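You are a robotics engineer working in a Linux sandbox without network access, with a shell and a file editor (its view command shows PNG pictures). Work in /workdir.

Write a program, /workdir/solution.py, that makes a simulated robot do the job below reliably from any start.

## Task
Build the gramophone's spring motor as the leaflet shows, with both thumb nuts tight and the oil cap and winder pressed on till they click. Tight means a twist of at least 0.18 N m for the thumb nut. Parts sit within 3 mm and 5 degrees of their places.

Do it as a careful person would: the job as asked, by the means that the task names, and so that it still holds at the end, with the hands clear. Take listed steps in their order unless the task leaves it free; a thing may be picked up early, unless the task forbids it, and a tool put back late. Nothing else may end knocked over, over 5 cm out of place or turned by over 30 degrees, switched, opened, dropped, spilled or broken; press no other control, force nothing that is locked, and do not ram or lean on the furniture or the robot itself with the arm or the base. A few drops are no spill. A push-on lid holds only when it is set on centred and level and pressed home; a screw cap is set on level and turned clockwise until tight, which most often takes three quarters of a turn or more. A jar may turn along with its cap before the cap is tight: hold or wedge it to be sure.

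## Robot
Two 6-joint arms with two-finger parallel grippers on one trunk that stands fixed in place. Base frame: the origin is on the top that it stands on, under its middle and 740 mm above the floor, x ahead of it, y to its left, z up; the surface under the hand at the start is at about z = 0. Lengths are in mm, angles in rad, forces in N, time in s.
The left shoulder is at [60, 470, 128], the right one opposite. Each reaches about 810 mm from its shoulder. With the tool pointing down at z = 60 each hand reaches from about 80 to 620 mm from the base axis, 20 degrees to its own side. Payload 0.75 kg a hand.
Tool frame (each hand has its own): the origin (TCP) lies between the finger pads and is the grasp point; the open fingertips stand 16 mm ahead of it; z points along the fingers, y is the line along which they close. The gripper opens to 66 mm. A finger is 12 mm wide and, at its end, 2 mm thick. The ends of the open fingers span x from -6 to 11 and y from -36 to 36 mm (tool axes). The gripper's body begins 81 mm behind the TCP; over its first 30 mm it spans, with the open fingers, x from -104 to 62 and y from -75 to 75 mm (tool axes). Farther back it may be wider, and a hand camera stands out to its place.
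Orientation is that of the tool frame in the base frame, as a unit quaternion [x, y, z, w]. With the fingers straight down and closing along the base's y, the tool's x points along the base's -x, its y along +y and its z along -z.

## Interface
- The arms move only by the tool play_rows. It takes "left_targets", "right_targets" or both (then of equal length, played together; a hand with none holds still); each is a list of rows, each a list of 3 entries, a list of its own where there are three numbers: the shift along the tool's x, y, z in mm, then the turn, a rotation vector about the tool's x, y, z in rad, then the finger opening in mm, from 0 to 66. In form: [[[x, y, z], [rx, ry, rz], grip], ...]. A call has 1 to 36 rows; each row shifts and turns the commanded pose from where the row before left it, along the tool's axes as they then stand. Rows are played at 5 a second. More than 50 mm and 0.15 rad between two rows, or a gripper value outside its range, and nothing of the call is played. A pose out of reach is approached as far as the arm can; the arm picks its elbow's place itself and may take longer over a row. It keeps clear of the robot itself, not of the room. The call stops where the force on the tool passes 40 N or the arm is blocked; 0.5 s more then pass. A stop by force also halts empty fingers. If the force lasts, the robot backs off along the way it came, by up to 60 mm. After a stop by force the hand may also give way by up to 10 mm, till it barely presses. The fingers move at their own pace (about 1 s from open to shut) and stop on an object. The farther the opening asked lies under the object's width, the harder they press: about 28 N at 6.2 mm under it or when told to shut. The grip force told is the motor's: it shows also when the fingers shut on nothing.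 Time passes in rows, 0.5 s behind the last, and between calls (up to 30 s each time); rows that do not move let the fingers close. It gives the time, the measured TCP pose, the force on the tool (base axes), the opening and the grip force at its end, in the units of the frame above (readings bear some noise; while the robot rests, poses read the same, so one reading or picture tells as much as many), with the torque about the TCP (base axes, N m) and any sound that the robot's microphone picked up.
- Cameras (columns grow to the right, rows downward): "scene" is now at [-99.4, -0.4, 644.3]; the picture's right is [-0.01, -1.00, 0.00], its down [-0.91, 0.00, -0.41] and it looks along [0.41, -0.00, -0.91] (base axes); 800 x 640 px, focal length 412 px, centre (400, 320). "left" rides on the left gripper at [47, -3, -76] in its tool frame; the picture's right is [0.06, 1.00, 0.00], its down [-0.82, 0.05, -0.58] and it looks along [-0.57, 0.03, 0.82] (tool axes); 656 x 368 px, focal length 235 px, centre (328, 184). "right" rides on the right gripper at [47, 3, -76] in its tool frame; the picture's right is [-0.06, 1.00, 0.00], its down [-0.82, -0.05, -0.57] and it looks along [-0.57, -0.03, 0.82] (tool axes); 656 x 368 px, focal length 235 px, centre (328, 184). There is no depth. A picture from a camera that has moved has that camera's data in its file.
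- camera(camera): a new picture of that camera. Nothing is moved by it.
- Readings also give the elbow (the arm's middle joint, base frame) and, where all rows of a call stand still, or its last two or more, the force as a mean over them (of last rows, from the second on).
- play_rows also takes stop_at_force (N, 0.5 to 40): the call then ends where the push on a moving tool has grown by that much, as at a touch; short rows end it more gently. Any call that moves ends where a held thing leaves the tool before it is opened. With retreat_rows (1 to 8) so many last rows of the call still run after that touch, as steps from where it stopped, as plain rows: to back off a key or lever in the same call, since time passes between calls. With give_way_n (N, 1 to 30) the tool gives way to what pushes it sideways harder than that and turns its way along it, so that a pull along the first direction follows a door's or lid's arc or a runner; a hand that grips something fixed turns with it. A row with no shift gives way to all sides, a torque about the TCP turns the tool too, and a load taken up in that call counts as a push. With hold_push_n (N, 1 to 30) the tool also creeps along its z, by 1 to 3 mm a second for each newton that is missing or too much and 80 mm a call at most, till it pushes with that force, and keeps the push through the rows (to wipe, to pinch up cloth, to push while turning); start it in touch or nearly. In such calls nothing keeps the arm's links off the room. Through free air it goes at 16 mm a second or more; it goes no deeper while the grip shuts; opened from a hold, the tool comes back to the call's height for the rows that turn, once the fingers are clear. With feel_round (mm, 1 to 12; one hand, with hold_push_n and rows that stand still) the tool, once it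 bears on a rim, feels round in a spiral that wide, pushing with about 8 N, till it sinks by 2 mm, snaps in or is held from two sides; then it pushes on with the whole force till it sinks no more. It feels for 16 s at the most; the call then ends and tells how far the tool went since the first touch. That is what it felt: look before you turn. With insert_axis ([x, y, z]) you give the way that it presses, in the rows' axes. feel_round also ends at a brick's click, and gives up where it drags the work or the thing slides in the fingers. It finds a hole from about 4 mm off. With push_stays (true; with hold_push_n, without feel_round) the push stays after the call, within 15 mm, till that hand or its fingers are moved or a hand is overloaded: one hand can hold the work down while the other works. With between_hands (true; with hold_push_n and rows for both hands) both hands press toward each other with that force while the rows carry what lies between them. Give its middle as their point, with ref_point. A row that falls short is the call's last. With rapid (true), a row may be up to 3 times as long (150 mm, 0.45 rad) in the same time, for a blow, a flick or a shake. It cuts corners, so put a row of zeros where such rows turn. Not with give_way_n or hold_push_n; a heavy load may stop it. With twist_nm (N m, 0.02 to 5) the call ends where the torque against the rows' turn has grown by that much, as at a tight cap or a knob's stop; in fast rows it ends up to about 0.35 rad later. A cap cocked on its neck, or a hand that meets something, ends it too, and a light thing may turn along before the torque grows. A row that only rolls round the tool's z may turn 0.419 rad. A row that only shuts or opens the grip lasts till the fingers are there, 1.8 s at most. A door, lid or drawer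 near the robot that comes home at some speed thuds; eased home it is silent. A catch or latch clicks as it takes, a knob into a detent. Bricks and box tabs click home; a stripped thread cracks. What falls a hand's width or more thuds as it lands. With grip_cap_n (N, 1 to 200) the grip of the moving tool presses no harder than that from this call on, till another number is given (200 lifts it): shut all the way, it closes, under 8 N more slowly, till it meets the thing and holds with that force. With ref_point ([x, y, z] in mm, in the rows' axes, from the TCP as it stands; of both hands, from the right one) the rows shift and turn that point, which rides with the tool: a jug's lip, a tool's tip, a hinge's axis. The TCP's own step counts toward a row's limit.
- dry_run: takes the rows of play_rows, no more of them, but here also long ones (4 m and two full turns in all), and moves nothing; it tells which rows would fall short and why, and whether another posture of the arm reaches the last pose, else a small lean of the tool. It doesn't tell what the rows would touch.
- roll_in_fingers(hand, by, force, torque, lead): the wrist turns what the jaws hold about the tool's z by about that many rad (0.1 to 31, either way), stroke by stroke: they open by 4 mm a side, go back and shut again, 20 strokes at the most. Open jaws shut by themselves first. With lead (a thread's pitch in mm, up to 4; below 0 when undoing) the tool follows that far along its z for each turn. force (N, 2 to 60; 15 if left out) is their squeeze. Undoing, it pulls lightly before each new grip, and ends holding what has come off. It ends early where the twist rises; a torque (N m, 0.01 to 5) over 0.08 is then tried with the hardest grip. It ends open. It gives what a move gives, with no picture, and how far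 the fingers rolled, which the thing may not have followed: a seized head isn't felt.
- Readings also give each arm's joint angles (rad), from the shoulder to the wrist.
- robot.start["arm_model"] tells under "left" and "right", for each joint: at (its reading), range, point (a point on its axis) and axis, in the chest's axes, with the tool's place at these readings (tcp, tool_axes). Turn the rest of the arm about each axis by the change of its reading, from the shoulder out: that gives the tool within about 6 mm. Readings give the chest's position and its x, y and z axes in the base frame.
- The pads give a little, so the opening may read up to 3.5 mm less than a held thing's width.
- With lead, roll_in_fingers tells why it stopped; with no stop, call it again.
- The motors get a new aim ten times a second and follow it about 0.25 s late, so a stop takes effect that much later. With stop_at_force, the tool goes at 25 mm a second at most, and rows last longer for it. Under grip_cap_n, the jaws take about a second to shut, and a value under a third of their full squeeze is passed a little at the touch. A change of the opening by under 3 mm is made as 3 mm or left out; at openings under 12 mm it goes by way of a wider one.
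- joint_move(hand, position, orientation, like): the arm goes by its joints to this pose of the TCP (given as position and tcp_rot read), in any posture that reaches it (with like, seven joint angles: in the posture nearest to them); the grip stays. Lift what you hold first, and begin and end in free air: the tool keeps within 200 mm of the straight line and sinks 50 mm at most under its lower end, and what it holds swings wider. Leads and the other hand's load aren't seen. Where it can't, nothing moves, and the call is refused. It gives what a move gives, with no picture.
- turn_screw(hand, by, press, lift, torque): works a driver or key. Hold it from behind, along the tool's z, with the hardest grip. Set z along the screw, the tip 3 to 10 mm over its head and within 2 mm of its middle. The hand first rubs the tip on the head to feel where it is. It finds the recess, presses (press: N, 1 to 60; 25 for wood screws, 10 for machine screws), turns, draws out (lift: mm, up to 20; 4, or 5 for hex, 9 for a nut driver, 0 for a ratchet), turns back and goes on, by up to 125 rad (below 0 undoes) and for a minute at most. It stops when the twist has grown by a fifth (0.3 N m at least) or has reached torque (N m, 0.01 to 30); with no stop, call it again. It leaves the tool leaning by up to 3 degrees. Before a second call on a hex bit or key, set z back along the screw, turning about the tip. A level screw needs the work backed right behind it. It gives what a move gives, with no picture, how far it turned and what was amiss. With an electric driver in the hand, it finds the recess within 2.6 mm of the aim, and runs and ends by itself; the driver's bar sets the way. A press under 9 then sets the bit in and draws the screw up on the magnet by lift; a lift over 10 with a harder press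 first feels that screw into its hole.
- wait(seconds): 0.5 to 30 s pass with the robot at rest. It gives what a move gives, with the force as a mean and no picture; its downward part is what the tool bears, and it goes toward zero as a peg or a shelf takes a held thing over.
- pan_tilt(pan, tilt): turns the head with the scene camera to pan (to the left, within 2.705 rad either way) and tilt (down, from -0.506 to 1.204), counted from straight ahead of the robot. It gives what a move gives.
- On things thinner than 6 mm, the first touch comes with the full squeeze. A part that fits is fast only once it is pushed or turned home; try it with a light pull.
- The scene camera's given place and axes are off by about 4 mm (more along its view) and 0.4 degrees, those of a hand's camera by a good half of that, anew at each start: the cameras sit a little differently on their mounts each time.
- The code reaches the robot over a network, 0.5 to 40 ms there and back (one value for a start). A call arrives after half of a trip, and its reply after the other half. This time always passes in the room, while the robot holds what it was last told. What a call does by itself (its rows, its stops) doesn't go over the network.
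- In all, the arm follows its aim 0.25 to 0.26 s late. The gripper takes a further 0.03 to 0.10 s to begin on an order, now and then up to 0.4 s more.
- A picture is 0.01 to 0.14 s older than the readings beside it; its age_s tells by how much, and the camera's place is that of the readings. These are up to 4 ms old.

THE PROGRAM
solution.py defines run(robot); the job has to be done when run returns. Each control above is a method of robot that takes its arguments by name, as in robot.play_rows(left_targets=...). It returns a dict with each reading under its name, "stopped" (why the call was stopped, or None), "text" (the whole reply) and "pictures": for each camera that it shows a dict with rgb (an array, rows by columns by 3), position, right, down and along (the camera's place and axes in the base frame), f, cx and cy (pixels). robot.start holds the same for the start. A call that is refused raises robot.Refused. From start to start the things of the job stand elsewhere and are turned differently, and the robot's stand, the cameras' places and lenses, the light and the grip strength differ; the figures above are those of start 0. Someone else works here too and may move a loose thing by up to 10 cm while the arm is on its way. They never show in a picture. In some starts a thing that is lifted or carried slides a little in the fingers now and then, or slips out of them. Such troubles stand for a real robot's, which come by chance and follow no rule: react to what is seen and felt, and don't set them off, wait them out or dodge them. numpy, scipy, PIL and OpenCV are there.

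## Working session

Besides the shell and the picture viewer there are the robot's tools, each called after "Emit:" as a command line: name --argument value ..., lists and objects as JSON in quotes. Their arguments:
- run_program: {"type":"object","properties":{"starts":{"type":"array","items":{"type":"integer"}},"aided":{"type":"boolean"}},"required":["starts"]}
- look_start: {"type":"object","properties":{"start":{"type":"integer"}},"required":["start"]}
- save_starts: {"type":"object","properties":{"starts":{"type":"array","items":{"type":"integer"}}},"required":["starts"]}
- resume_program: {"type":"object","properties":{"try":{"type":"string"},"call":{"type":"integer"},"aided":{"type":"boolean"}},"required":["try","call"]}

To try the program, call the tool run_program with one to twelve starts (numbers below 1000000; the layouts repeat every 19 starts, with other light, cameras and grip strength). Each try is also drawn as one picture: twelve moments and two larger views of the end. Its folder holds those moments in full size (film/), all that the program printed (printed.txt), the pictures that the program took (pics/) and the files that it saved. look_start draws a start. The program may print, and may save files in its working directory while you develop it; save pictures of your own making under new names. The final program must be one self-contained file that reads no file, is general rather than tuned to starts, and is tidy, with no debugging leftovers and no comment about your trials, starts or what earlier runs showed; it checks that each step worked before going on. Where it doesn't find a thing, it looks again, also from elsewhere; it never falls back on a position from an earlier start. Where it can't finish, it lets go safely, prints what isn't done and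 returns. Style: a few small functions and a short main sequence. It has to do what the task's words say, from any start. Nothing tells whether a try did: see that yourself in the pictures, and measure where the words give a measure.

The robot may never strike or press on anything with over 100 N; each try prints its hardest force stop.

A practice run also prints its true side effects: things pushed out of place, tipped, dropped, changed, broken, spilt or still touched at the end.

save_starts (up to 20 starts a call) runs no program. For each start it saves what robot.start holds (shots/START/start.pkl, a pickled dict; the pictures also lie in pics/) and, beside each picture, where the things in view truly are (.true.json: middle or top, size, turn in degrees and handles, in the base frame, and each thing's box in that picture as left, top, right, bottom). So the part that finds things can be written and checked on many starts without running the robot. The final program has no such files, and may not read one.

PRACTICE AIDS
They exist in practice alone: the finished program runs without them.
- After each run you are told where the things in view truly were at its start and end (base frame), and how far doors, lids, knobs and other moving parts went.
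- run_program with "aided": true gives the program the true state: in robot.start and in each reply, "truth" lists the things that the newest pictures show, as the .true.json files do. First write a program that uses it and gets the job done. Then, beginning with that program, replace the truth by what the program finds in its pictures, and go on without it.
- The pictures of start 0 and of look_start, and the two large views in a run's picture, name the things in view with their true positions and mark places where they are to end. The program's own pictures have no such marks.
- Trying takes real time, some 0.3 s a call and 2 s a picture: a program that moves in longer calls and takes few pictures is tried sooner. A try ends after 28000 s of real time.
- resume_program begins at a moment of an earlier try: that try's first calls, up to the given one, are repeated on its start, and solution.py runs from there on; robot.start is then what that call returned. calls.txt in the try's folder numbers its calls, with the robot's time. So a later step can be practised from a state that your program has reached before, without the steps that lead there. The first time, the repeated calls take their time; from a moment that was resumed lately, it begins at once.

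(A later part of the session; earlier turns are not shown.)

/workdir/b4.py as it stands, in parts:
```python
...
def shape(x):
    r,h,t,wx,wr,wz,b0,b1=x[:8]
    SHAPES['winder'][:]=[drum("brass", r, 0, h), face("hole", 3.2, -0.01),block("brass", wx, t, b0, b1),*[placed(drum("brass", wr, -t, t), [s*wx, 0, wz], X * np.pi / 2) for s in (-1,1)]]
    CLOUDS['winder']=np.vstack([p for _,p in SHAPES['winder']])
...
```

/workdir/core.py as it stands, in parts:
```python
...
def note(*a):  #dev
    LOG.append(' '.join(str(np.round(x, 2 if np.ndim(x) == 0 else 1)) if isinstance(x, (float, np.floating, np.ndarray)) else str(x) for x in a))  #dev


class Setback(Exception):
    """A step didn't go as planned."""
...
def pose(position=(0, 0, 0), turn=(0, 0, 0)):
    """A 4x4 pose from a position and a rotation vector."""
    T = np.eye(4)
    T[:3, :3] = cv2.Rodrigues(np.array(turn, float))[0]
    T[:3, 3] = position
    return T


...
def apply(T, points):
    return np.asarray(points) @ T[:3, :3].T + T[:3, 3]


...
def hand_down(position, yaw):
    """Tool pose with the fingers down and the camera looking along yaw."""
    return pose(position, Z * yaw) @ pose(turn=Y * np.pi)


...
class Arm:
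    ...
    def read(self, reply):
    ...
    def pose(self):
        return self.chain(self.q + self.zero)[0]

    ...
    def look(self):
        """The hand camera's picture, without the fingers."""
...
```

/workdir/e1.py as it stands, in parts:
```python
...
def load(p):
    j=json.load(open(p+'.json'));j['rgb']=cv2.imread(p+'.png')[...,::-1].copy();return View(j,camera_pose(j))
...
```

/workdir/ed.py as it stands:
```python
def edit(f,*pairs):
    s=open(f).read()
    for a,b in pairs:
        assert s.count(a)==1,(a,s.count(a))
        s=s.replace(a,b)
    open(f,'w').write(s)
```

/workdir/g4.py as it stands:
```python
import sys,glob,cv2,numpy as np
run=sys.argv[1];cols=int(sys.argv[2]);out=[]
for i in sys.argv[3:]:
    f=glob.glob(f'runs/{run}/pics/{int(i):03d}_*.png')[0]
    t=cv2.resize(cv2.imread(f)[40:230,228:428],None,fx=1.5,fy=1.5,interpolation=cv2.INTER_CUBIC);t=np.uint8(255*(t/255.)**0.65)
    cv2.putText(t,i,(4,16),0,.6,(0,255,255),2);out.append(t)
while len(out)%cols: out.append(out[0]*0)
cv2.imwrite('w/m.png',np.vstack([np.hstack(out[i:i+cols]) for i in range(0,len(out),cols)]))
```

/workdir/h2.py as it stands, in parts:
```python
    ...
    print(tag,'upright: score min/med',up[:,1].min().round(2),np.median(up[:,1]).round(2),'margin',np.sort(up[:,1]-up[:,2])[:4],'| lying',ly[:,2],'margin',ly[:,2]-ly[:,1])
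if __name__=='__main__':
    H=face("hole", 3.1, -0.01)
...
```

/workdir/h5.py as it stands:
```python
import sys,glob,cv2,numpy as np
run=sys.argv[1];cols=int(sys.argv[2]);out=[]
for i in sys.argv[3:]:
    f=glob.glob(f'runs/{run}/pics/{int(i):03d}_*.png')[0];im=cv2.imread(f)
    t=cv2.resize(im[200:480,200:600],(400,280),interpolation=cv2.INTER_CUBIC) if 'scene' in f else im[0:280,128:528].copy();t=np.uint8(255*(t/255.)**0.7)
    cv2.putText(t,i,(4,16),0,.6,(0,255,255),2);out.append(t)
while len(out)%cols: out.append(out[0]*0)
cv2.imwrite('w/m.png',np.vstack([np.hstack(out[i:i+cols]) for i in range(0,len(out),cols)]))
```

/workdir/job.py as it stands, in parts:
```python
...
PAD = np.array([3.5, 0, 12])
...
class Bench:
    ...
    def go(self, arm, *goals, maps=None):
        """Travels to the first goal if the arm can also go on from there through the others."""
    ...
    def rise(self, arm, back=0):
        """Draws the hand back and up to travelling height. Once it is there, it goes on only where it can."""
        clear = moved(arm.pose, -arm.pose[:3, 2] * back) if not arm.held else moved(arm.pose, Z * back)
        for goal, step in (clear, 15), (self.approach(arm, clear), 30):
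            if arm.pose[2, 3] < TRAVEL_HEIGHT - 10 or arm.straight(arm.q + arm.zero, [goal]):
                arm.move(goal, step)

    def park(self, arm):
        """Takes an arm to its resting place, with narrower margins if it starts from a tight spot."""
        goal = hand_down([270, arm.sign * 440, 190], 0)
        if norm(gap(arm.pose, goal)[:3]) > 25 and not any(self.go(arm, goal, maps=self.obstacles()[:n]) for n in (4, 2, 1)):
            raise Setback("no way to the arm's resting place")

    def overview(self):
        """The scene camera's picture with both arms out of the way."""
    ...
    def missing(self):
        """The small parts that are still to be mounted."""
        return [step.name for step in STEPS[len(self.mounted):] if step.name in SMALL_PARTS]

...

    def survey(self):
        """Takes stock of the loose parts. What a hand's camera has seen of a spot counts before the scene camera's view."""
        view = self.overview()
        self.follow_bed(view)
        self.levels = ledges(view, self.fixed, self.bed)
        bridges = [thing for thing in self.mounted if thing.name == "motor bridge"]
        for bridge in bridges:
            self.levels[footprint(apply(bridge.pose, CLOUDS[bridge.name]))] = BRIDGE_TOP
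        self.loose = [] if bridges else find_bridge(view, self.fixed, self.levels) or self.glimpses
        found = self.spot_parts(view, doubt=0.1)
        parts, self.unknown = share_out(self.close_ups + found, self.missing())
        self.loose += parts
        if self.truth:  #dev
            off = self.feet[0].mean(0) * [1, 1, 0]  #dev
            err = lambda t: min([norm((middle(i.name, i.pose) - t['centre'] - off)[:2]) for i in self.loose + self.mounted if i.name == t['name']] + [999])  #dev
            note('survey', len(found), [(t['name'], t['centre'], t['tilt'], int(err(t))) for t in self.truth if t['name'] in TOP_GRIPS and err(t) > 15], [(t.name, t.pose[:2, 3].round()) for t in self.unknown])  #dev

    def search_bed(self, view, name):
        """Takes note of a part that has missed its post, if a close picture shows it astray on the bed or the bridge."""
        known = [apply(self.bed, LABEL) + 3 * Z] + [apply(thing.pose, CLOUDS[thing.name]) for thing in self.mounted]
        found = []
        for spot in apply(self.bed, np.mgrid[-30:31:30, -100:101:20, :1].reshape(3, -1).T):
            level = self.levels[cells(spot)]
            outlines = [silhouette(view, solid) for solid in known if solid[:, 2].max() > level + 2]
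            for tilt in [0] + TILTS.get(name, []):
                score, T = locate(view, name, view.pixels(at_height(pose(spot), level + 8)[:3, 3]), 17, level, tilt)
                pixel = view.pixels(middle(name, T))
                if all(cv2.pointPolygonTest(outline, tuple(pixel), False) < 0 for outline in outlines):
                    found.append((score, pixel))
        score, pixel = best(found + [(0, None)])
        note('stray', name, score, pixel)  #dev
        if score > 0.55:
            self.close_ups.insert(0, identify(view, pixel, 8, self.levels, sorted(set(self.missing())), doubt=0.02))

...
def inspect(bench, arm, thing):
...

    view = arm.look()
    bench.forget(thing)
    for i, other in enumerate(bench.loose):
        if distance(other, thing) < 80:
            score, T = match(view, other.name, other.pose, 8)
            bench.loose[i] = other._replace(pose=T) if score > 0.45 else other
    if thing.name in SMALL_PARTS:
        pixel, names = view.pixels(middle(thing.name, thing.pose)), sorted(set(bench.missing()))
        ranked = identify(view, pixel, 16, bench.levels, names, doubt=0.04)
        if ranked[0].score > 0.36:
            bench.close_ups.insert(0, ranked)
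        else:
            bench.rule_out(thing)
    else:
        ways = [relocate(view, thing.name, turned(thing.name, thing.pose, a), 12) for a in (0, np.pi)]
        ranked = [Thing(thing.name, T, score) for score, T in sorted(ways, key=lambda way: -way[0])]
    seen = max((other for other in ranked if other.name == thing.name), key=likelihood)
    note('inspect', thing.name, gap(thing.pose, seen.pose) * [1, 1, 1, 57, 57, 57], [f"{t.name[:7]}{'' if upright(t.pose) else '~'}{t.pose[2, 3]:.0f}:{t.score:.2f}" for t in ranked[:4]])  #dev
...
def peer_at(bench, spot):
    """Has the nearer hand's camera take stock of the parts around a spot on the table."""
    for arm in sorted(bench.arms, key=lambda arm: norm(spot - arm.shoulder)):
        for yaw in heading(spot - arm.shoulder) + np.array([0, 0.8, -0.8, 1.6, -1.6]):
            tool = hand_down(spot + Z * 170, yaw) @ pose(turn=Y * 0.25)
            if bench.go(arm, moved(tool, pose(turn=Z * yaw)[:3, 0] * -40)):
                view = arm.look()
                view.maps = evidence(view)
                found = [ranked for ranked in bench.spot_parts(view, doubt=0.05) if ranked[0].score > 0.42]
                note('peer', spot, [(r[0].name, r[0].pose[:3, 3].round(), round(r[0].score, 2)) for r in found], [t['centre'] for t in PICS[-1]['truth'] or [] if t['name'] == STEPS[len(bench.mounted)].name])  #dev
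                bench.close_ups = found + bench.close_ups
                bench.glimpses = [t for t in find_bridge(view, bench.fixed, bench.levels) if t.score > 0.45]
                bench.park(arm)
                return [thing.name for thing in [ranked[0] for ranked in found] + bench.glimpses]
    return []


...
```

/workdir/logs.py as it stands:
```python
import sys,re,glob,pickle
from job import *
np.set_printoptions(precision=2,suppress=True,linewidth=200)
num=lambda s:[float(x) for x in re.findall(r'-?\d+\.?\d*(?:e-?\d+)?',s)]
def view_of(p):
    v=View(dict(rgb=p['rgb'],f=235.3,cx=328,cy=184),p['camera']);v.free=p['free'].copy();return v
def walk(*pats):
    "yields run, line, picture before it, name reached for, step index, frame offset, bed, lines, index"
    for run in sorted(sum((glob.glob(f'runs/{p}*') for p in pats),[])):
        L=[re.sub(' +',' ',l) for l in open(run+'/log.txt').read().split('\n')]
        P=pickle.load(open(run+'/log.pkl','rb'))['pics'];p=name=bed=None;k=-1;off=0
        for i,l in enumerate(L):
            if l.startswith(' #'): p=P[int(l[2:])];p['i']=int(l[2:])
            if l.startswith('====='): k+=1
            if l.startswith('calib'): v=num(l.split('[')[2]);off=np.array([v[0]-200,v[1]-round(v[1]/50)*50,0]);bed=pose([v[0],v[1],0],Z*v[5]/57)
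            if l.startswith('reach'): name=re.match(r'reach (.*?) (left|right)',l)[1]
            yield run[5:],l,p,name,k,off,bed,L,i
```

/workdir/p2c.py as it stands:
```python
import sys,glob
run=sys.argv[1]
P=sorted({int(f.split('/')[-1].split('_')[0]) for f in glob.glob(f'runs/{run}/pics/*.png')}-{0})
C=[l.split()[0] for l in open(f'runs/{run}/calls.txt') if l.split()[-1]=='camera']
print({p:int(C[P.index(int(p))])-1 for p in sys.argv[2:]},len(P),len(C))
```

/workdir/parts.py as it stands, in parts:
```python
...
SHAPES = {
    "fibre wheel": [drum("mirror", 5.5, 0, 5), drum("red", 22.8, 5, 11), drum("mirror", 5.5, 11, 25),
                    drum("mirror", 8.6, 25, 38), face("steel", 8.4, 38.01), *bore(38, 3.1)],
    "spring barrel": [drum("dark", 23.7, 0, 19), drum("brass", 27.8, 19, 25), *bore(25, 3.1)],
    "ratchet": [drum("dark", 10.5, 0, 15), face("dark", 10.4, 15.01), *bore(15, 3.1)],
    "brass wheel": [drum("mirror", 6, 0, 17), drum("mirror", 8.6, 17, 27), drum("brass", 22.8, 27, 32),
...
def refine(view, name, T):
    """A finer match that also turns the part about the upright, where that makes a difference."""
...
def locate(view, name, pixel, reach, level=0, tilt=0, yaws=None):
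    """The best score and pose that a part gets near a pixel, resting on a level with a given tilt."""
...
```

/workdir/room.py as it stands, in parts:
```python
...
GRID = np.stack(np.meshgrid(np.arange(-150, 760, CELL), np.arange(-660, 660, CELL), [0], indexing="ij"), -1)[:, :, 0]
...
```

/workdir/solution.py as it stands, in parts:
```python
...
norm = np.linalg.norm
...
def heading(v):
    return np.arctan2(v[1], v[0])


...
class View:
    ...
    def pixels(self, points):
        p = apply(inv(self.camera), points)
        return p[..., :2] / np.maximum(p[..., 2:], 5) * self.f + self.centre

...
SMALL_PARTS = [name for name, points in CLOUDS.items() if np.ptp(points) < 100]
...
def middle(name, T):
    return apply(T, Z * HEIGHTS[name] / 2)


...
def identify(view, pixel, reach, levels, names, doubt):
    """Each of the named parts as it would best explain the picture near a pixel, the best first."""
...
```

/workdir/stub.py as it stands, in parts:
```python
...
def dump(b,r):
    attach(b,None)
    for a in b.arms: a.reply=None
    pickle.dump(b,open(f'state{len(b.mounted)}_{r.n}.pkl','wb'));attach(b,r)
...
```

```bash
cd /workdir; ls runs/060_start188/pics | grep png | sed -n '/^[5-8][0-9][0-9]_/p' | tr '\n' ' ' | sed 's/.png//g' | head -c 1200; echo; for s in 192 199; do ls runs/060_start$s/pics | grep png | sort -n | awk -F_ '$1>1000 && $1<1500' | tr '\n' ' ' | sed 's/.png//g' | head -c 900; echo; done
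```

```text
504_left 506_left 512_left 514_left 523_left 526_left 532_left 537_scene 542_right 544_right 550_right 558_right 581_scene 586_right 587_right 600_scene 605_right 607_right 610_right 637_scene 642_right 644_right 651_right 653_right 661_right 664_right 670_right 676_scene 681_right 683_right 690_right 708_scene 713_left 715_left 723_left 731_left 734_left 738_left 797_scene 802_right 804_right 810_right 818_right 824_right 828_right 891_scene 896_right 898_right 
1054_scene 1059_left 1061_left 1066_left 1080_right 1082_right 1084_right 1106_scene 1111_left 1113_left 1117_left 1125_left 1131_left 1140_left 1145_scene 1150_left 1152_left 1157_left 1174_scene 1179_left 1188_right 1197_left 1206_right 1215_left 1224_right 1233_left 1243_left 1252_right 1257_scene 1262_left 1264_left 1266_left 1292_scene 1297_left 1306_right 1315_left 1324_right 1333_left 1342_right 1351_left 1360_left 1370_right 1375_scene 1384_scene 1389_left 1398_right 1407_left 1416_right 1425_left 1434_right 1443_left 1452_left 1462_right 1467_scene 1472_left 1474_left 1476_left 
1004_right 1011_right 1013_right 1019_right 1027_right 1031_right 1035_right 1092_scene 1098_right 1100_right 1103_right 1121_scene 1126_right 1128_right 1130_right 1144_left 1146_left 1149_left 1161_left 1164_left 1173_left 1178_scene 1183_right 1185_right 1189_right 1207_scene 1212_left 1214_left 1220_left 1236_scene 1241_left 1250_left 1259_right 1268_left 1277_right 1286_left 1295_right 1304_left 1313_right 1323_left 1332_right 1337_scene 1342_right 1344_right 1346_right 1372_scene 1377_left 1386_right 1395_left 1404_right 1413_left 1422_right 1431_left 1440_right 1449_left 1459_right 1468_left 1477_right 1482_scene 1491_scene 1496_left 
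```

```bash
cd /workdir && python3 g4.py 060_start188 5 542 544 550 558 586 605 607 610 642 661 && cp w/m.png w/m1.png; python3 h5.py 060_start192 4 1157 1174 1179 1197  && cp w/m.png w/m2.png;  python3 h5.py 060_start199 4 1220 1236 1241 1250 && python3 -c "
import cv2,numpy as np
a,b,c=[cv2.imread(f'w/{n}.png') for n in ('m1','m2','m')]
cv2.imwrite('w/m1.png',np.vstack([cv2.copyMakeBorder(a,0,0,0,100,0),b,c]))"
```

```text
(no output)
```

View /workdir/w/m1.png

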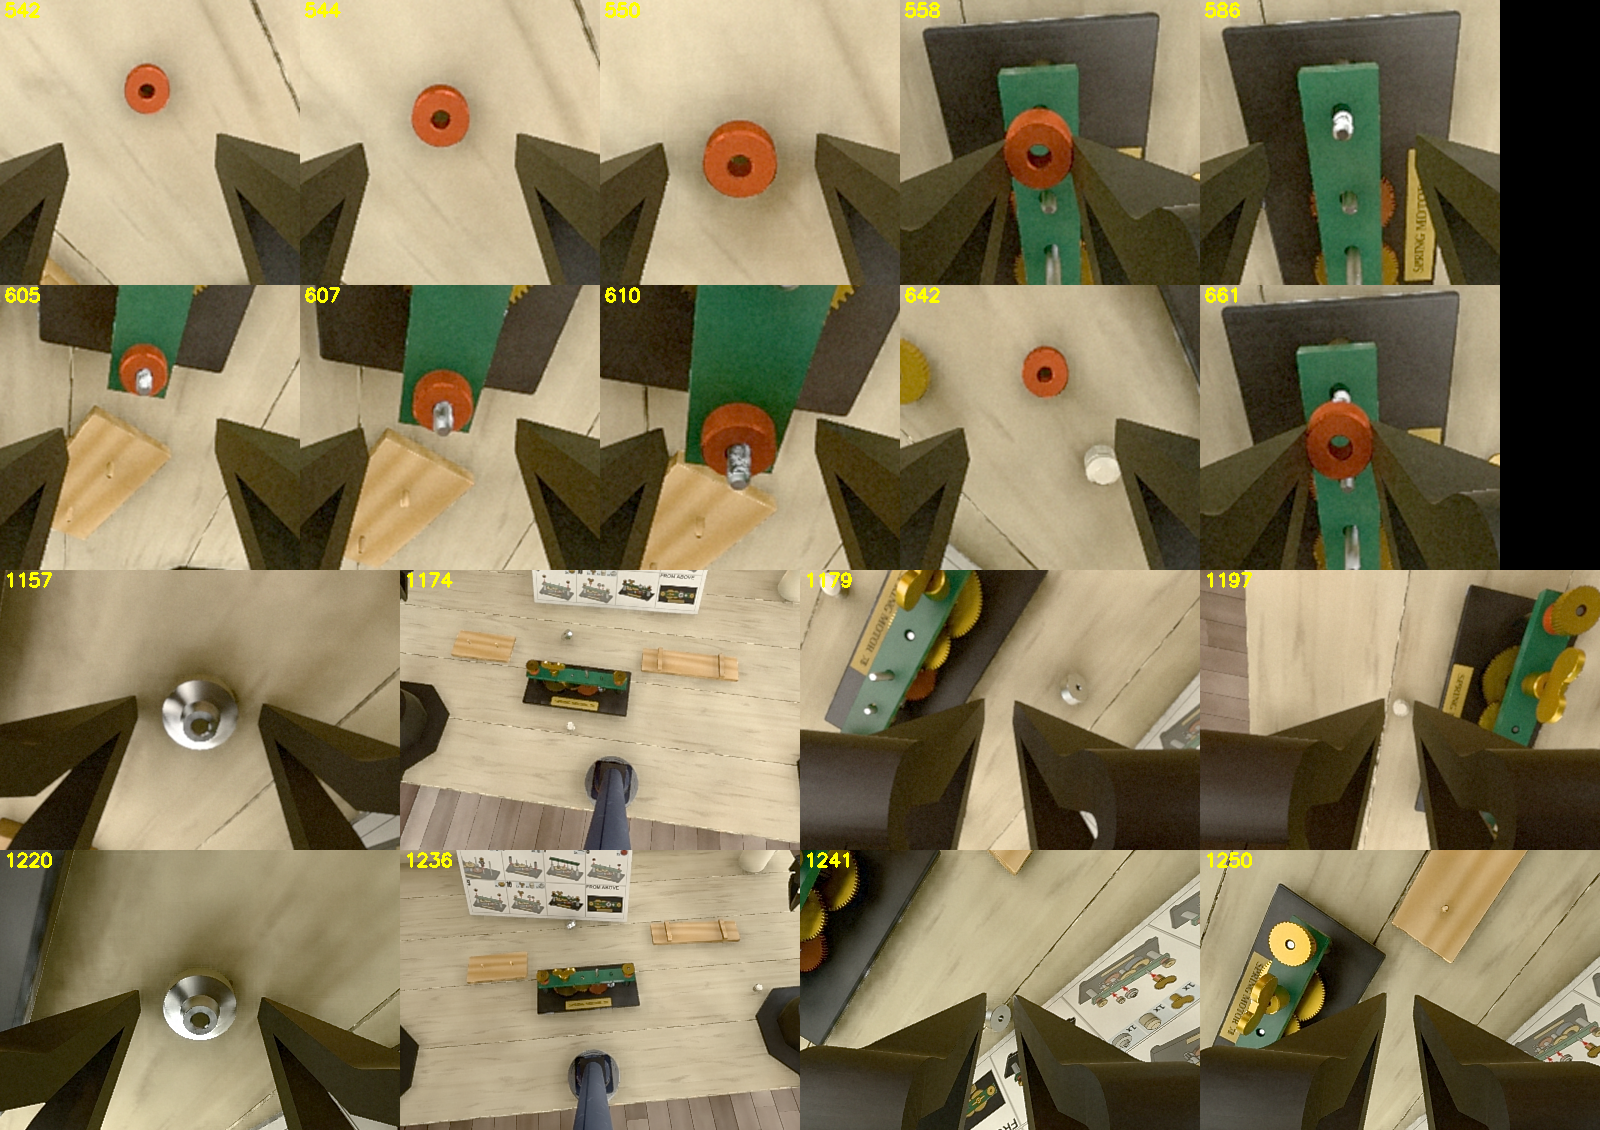

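```bash
cd /workdir && cat > /tmp/e.py <<'EOF'
import sys; sys.path.insert(0,'/workdir')
from ed import edit
edit('job.py',
('''    def survey(self):''','''    def identify(self, view, pixel, reach, doubt):
        """What a loose part near a pixel could be, the best first. A mounted part isn't one."""
        places = [middle(thing.name, thing.pose) for thing in self.mounted if thing.name in SMALL_PARTS]
        ranked = identify(view, pixel, reach, self.levels, sorted(set(self.missing())), doubt)
        if any(norm(middle(ranked[0].name, ranked[0].pose) - place) < 12 for place in places):
            return [thing._replace(score=0) for thing in ranked]
        return ranked

    def survey(self):'''),
('''identify(view, pixel, 8, self.levels, sorted(set(self.missing())), doubt=0.02))''','''self.identify(view, pixel, 8, doubt=0.02))'''),
('''        pixel, names = view.pixels(middle(thing.name, thing.pose)), sorted(set(bench.missing()))
        ranked = identify(view, pixel, 16, bench.levels, names, doubt=0.04)
''','''        ranked = bench.identify(view, view.pixels(middle(thing.name, thing.pose)), 16, doubt=0.04)
'''),
('''        for yaw in heading(spot - arm.shoulder) + np.array([0, 0.8, -0.8, 1.6, -1.6]):
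''','''        arm.grip = 66.0
        for yaw in heading(spot - arm.shoulder) + np.array([0, 0.8, -0.8, 1.6, -1.6]):
'''))
EOF
python3 /tmp/e.py; cp stub.py solution.py; echo 0 > upto.txt; python3 p2c.py 060_start192 1174 1179; python3 p2c.py 060_start199 1236; python3 p2c.py 060_start188 586 587; python3 - <<'EOF'
import cv2,numpy as np
a=cv2.imread('/workdir/runs/060_start188/pics/587_right.png');cv2.imwrite('/workdir/w/m.png',a)
EOF
```

```text
{'1174': 1122, '1179': 1127} 417 417
{'1236': 1185} 440 440
{'586': 543, '587': 544} 239 239
```

Emit:
run_program --starts '[192,199]' --aided true

```text
start 192: the program ran to its end; ended at 104 s after 119 calls; force stops 0; side effects: none; picture: runs/061_start192/film.png
truly, at the start (base frame, mm): fibre wheel middle [84.0, 312.0, 19.0], turned 46.0 degrees; spring barrel middle [196.0, 275.0, 13.0], turned -99.0 degrees; brass wheel middle [277.0, 318.0, 32.0], turned -138.0 degrees; ratchet middle [455.0, 390.0, 8.0], turned 3.0 degrees; governor middle [354.0, 220.0, 20.0], turned -93.0 degrees; motor bridge middle [298.0, -146.0, 27.0], turned -89.0 degrees; pillar middle [-4.0, -249.0, 21.0], turned 155.0 degrees; rubber cushion middle [176.0, -300.0, 5.0], turned -150.0 degrees; pillar middle [109.0, -151.0, 21.0], turned -140.0 degrees; rubber cushion middle [380.0, -153.0, 5.0], turned 127.0 degrees; turntable hub middle [326.0, 87.0, 9.0], turned 43.0 degrees; thumb nut middle [68.0, -196.0, 7.0], turned -67.0 degrees; thumb nut middle [131.0, -237.0, 7.0], turned -16.0 degrees; oil cap middle [108.0, 100.0, 9.0], turned 64.0 degrees; winder middle [36.0, 159.0, 9.0], turned -53.0 degrees; bridge rest middle [298.0, -146.0, 11.0], turned -89.0 degrees
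truly, at the end (base frame, mm): fibre wheel middle [84.0, 312.0, 19.0], turned 46.0 degrees; spring barrel middle [196.0, 275.0, 13.0], turned -99.0 degrees; brass wheel middle [277.0, 318.0, 32.0], turned -138.0 degrees; ratchet middle [455.0, 390.0, 8.0], turned 3.0 degrees; governor middle [354.0, 220.0, 20.0], turned -93.0 degrees; motor bridge middle [298.0, -146.0, 27.0], turned -89.0 degrees; pillar middle [-4.0, -249.0, 21.0], turned 155.0 degrees; rubber cushion middle [176.0, -300.0, 5.0], turned -150.0 degrees; pillar middle [109.0, -151.0, 21.0], turned -140.0 degrees; rubber cushion middle [380.0, -153.0, 5.0], turned 127.0 degrees; turntable hub middle [326.0, 87.0, 9.0], turned 43.0 degrees; thumb nut middle [68.0, -196.0, 7.0], turned -67.0 degrees; thumb nut middle [131.0, -237.0, 7.0], turned -16.0 degrees; oil cap middle [108.0, 100.0, 9.0], turned 64.0 degrees; winder middle [36.0, 159.0, 9.0], turned -53.0 degrees; wheel board middle [280.0, 345.0, 13.0], turned -90.0 degrees

start 199: the program ran to its end; ended at 107 s after 119 calls; force stops 0; side effects: none; picture: runs/061_start199/film.png
truly, at the start (base frame, mm): fibre wheel middle [62.0, 177.0, 19.0], turned -162.0 degrees; spring barrel middle [175.0, 268.0, 13.0], turned 63.0 degrees; brass wheel middle [329.0, 272.0, 20.0], turned -61.0 degrees; governor middle [90.0, -8.0, 20.0], turned -8.0 degrees; motor bridge middle [333.0, -285.0, 27.0], turned -93.0 degrees; pillar middle [309.0, -142.0, 21.0], turned -81.0 degrees; rubber cushion middle [17.0, -197.0, 5.0], turned 123.0 degrees; pillar middle [259.0, -156.0, 21.0], turned -141.0 degrees; rubber cushion middle [58.0, -299.0, 5.0], turned 82.0 degrees; turntable hub middle [40.0, -78.0, 9.0], turned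 -93.0 degrees; thumb nut middle [292.0, 58.0, 7.0], turned 78.0 degrees; thumb nut middle [98.0, -181.0, 7.0], turned 109.0 degrees; oil cap middle [165.0, -393.0, 9.0], turned -10.0 degrees; winder middle [149.0, -316.0, 9.0], turned -57.0 degrees; leaflet middle [506.0, 81.0, 133.0], turned -97.0 degrees; bridge rest middle [333.0, -285.0, 11.0], turned -93.0 degrees
truly, at the end (base frame, mm): fibre wheel middle [62.0, 177.0, 19.0], turned -162.0 degrees; spring barrel middle [175.0, 268.0, 13.0], turned 63.0 degrees; brass wheel middle [329.0, 272.0, 20.0], turned -61.0 degrees; governor middle [90.0, -8.0, 20.0], turned -8.0 degrees; motor bridge middle [333.0, -285.0, 27.0], turned -93.0 degrees; pillar middle [309.0, -142.0, 21.0], turned -81.0 degrees; rubber cushion middle [17.0, -197.0, 5.0], turned 123.0 degrees; pillar middle [259.0, -156.0, 21.0], turned -141.0 degrees; rubber cushion middle [58.0, -299.0, 5.0], turned 82.0 degrees; turntable hub middle [40.0, -78.0, 9.0], turned -93.0 degrees; thumb nut middle [292.0, 58.0, 7.0], turned 78.0 degrees; thumb nut middle [98.0, -181.0, 7.0], turned 109.0 degrees; oil cap middle [165.0, -393.0, 9.0], turned -10.0 degrees; winder middle [149.0, -316.0, 9.0], turned -57.0 degrees; bridge rest middle [333.0, -285.0, 11.0], turned -93.0 degrees; wheel board middle [276.0, 212.0, 13.0], turned -89.0 degrees
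```

View /workdir/w/m.png

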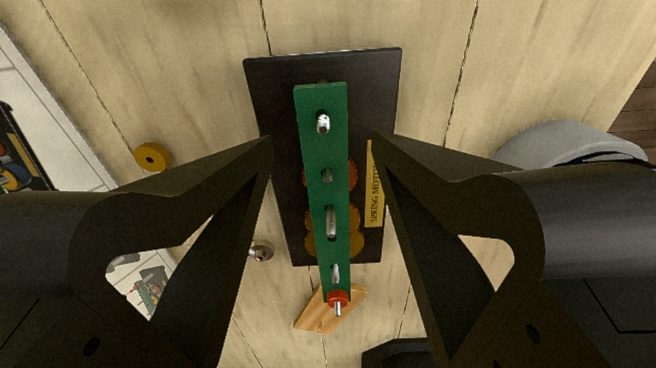

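```bash
cd /workdir && cat > hook.py <<'EOF'
b.levels=np.zeros(GRID.shape[:2],np.float32)
_v=b.overview();pickle.dump((_v.rgb,_v.f,_v.camera,b.truth),open('scene.pkl','wb'))
_t=[t for t in b.truth if t['name']=='turntable hub'][0];note('hub',_t)
_off=b.bed[:3,3]-[200,round(b.bed[1,3]/50)*50,0];_c=np.array(_t['centre'])+_off*[1,1,0];note('centre',_c)
for _a in b.arms[:1]:
    _a.grip=52
    for _yaw,_lean,_back in [(y,l,70) for y in np.arange(0,6.2,1.047) for l in (0,-0.82)]+[(0.3,0.25,160),(-1.5,0.25,160)]:
        _tool=hand_down(_c,_yaw)@pose(turn=-Y*_lean)@pose(-PAD)@pose(-Z*_back)
        try:
            if b.go(_a,_tool): note('view',_yaw,_lean,_back);_a.look();b.rise(_a)
        except Setback as e: note('fail',e)
    b.park(_a)
raise Setback('done')
EOF
echo 15 > upto.txt; echo "runs/061_start192/state0_119.pkl 13 1122" > resume.txt
```

```text
(no output)
```

Emit:
resume_program --try "060_start192" --call 1122 --aided true

```text
start 192: the program ran to its end; ended at 1486 s after 92 calls; force stops 0; side effects: none; picture: runs/062_start192/film.png
truly, at the start (base frame, mm): fibre wheel middle [84.0, 312.0, 19.0], turned 46.0 degrees; spring barrel middle [196.0, 275.0, 13.0], turned -99.0 degrees; brass wheel middle [277.0, 318.0, 32.0], turned -138.0 degrees; ratchet middle [455.0, 390.0, 8.0], turned 3.0 degrees; governor middle [354.0, 220.0, 20.0], turned -93.0 degrees; motor bridge middle [298.0, -146.0, 27.0], turned -89.0 degrees; pillar middle [-4.0, -249.0, 21.0], turned 155.0 degrees; rubber cushion middle [176.0, -300.0, 5.0], turned -150.0 degrees; pillar middle [109.0, -151.0, 21.0], turned -140.0 degrees; rubber cushion middle [380.0, -153.0, 5.0], turned 127.0 degrees; turntable hub middle [326.0, 87.0, 9.0],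 turned 43.0 degrees; thumb nut middle [68.0, -196.0, 7.0], turned -67.0 degrees; thumb nut middle [131.0, -237.0, 7.0], turned -16.0 degrees; oil cap middle [108.0, 100.0, 9.0], turned 64.0 degrees; winder middle [36.0, 159.0, 9.0], turned -53.0 degrees; bridge rest middle [298.0, -146.0, 11.0], turned -89.0 degrees
truly, at the end (base frame, mm): fibre wheel middle [200.0, 77.0, 37.0], turned 37.0 degrees; spring barrel middle [200.0, 145.0, 31.0], turned -144.0 degrees; brass wheel middle [200.0, 109.0, 38.0], turned 32.0 degrees; ratchet middle [200.0, 145.0, 51.0], turned -73.0 degrees; governor middle [201.0, 44.0, 38.0], turned -151.0 degrees; motor bridge middle [199.0, 100.0, 64.0], turned -90.0 degrees; pillar middle [200.0, 10.0, 39.0], turned 168.0 degrees; pillar middle [200.0, 190.0, 39.0], turned 179.0 degrees; rubber cushion middle [200.0, 190.0, 73.0], turned 119.0 degrees; turntable hub middle [335.0, 150.0, 11.0], turned -75.0 degrees; thumb nut middle [200.0, 190.0, 84.0], turned -149.0 degrees; thumb nut middle [200.0, 10.0, 84.0], turned -23.0 degrees; oil cap middle [108.0, 100.0, 9.0], turned 64.0 degrees; winder middle [200.0, 145.0, 89.0], turned 90.0 degrees; wheel board middle [280.0, 345.0, 13.0], turned -90.0 degrees; mug middle [570.0, -430.0, 48.0], turned -78.0 degrees
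'): exec(open('/workdir/hook.py').read(),dict(globals(),b=b,r=r,dump=dump))
                                           ~~~~^^^^^^^^^^^^^^^^^^^^^^^^^^^^^^^^^^^^^^^^^^^^^^^^^^^^^^^^^^^^^^^^^^^
  File "<string>", line 13, in <module>
core.Setback: done
```

```bash
cd /workdir; grep -v '#' runs/062_start192/log.txt | head -3 | cut -c1-400; cat > i9.py <<'EOF'
from logs import *
import job
run='runs/062_start192';L=open(run+'/log.txt').read().split('\n');P=pickle.load(open(run+'/log.pkl','rb'))['pics']
c=np.array(num([l for l in L if l.startswith('centre')][0]));tags=[l for l in L if l.startswith('view')]
name='turntable hub'
def tile(w,T,px,tag):
    x,y=np.int32(px);im=cv2.resize(np.ascontiguousarray(w.rgb[max(y-33,0):y+33,x-33:x+33]),(198,198),interpolation=cv2.INTER_CUBIC);im=np.uint8(255*(im/255.)**.8)
    im2=im.copy()
    for _,p in SHAPES[name]:
        q=(w.pixels(apply(T,p))-[x-33,max(y-33,0)]+.5)*3-.5;cv2.polylines(im2,[cv2.convexHull(np.int32(q))],True,(255,0,0),1)
    cv2.putText(im,tag,(2,14),0,.45,(0,0,255),1)
    return np.vstack([im,im2])
if __name__=='__main__':
  out=[]
  for p,tag in zip(P,tags):
    w=view_of(p);s,T=refine(w,name,locate(w,name,w.pixels(c),12,0,int(sys.argv[1]))[1]);out.append(tile(w,T,w.pixels(c),f'{tag[5:]} {s:.2f} {np.degrees(heading(T[:3,2])):.0f}'))
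  while len(out)%7: out.append(out[0]*0)
  cv2.imwrite('w/m.png',np.vstack([np.hstack(out[i:i+7]) for i in range(0,len(out),7)])[...,::-1])
EOF
python3 i9.py 137
```

```text
hub {'name': 'turntable hub', 'centre': [335.0, 150.0, 11.0], 'size': [30.0, 30.0, 17.0], 'yaw': -75.0, 'tilt': 137, 'foot_top_z': [-9.0, 31.0]}
centre [338.6 147.6  11. ]
view 0.0 0 70
```

View /workdir/w/m.png

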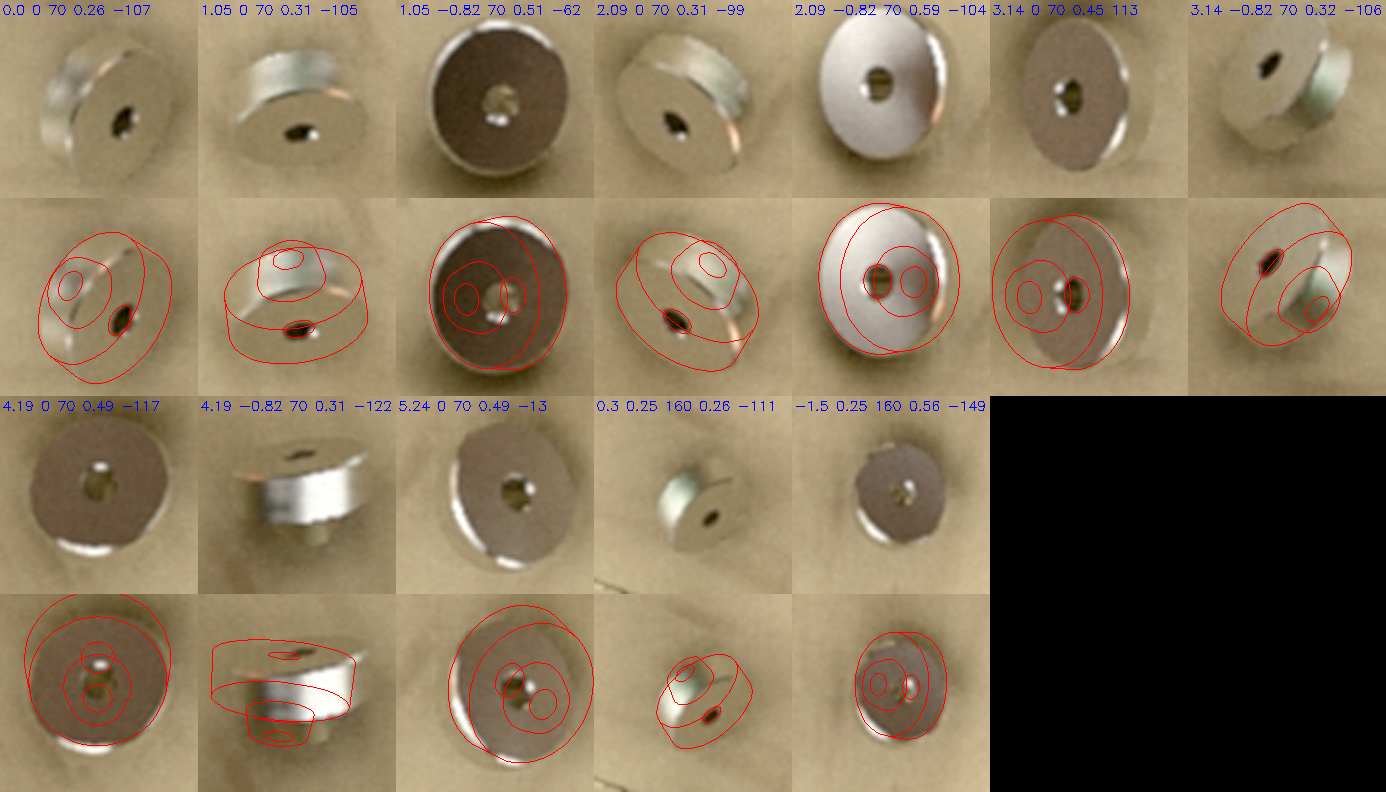

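```bash
cd /workdir && ls && cat upto.txt && wc -l core.py parts.py calib.py room.py job.py && cat hook.py | head -50
```

```text
__pycache__
a1.py
a10.py
a11.py
a12.py
a13.py
a14.py
a15.py
a16.py
a17.py
a18.py
a19.py
a2.py
a20.py
a21.py
a22.py
a23.py
a24.py
a25.py
a26.py
a27.py
a28.py
a3.py
a4.py
a5.py
a6.py
a7.py
a8.py
a9.py
b1.py
b2.py
b3.py
b4.py
b5.py
b6.py
bak
build.py
c1.py
c2.py
c3.py
c4.py
c5.py
c6.py
c7.py
c8.py
calib.py
core.py
d1.py
d2.py
d3.py
d4.py
d5.py
data.py
dev.py
e1.py
e2.py
e3.py
e4.py
e5.py
e6.py
e7.py
ed.py
exp10.py
f1.py
f2.py
final_v1.py
final_v2.py
final_v3.py
final_v4.py
final_v5.py
final_v6.py
g1.py
g2.py
g3.py
g4.py
g5.py
g6.py
g7.py
h1.py
h2.py
h3.py
h4.py
h5.py
hook.py
hook_bridge.py
hook_lay.py
i0.py
i1.py
i2.py
i3.py
i4.py
i5.py
i6.py
i7.py
i8.py
i9.py
il.py
job.py
kin.py
lg.sh
lint.py
logs.py
mont.py
p2c.py
parts.py
pics
pv.py
pw.py
rep.py
resume.txt
room.py
runs
shots
show.py
solution.py
start0
stub.py
upto.txt
vis.py
w
15
  471 core.py
  270 parts.py
   57 calib.py
  197 room.py
  966 job.py
 1961 total
b.levels=np.zeros(GRID.shape[:2],np.float32)
_v=b.overview();pickle.dump((_v.rgb,_v.f,_v.camera,b.truth),open('scene.pkl','wb'))
_t=[t for t in b.truth if t['name']=='turntable hub'][0];note('hub',_t)
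_off=b.bed[:3,3]-[200,round(b.bed[1,3]/50)*50,0];_c=np.array(_t['centre'])+_off*[1,1,0];note('centre',_c)
for _a in b.arms[:1]:
    _a.grip=52
    for _yaw,_lean,_back in [(y,l,70) for y in np.arange(0,6.2,1.047) for l in (0,-0.82)]+[(0.3,0.25,160),(-1.5,0.25,160)]:
        _tool=hand_down(_c,_yaw)@pose(turn=-Y*_lean)@pose(-PAD)@pose(-Z*_back)
        try:
            if b.go(_a,_tool): note('view',_yaw,_lean,_back);_a.look();b.rise(_a)
        except Setback as e: note('fail',e)
    b.park(_a)
raise Setback('done')
```

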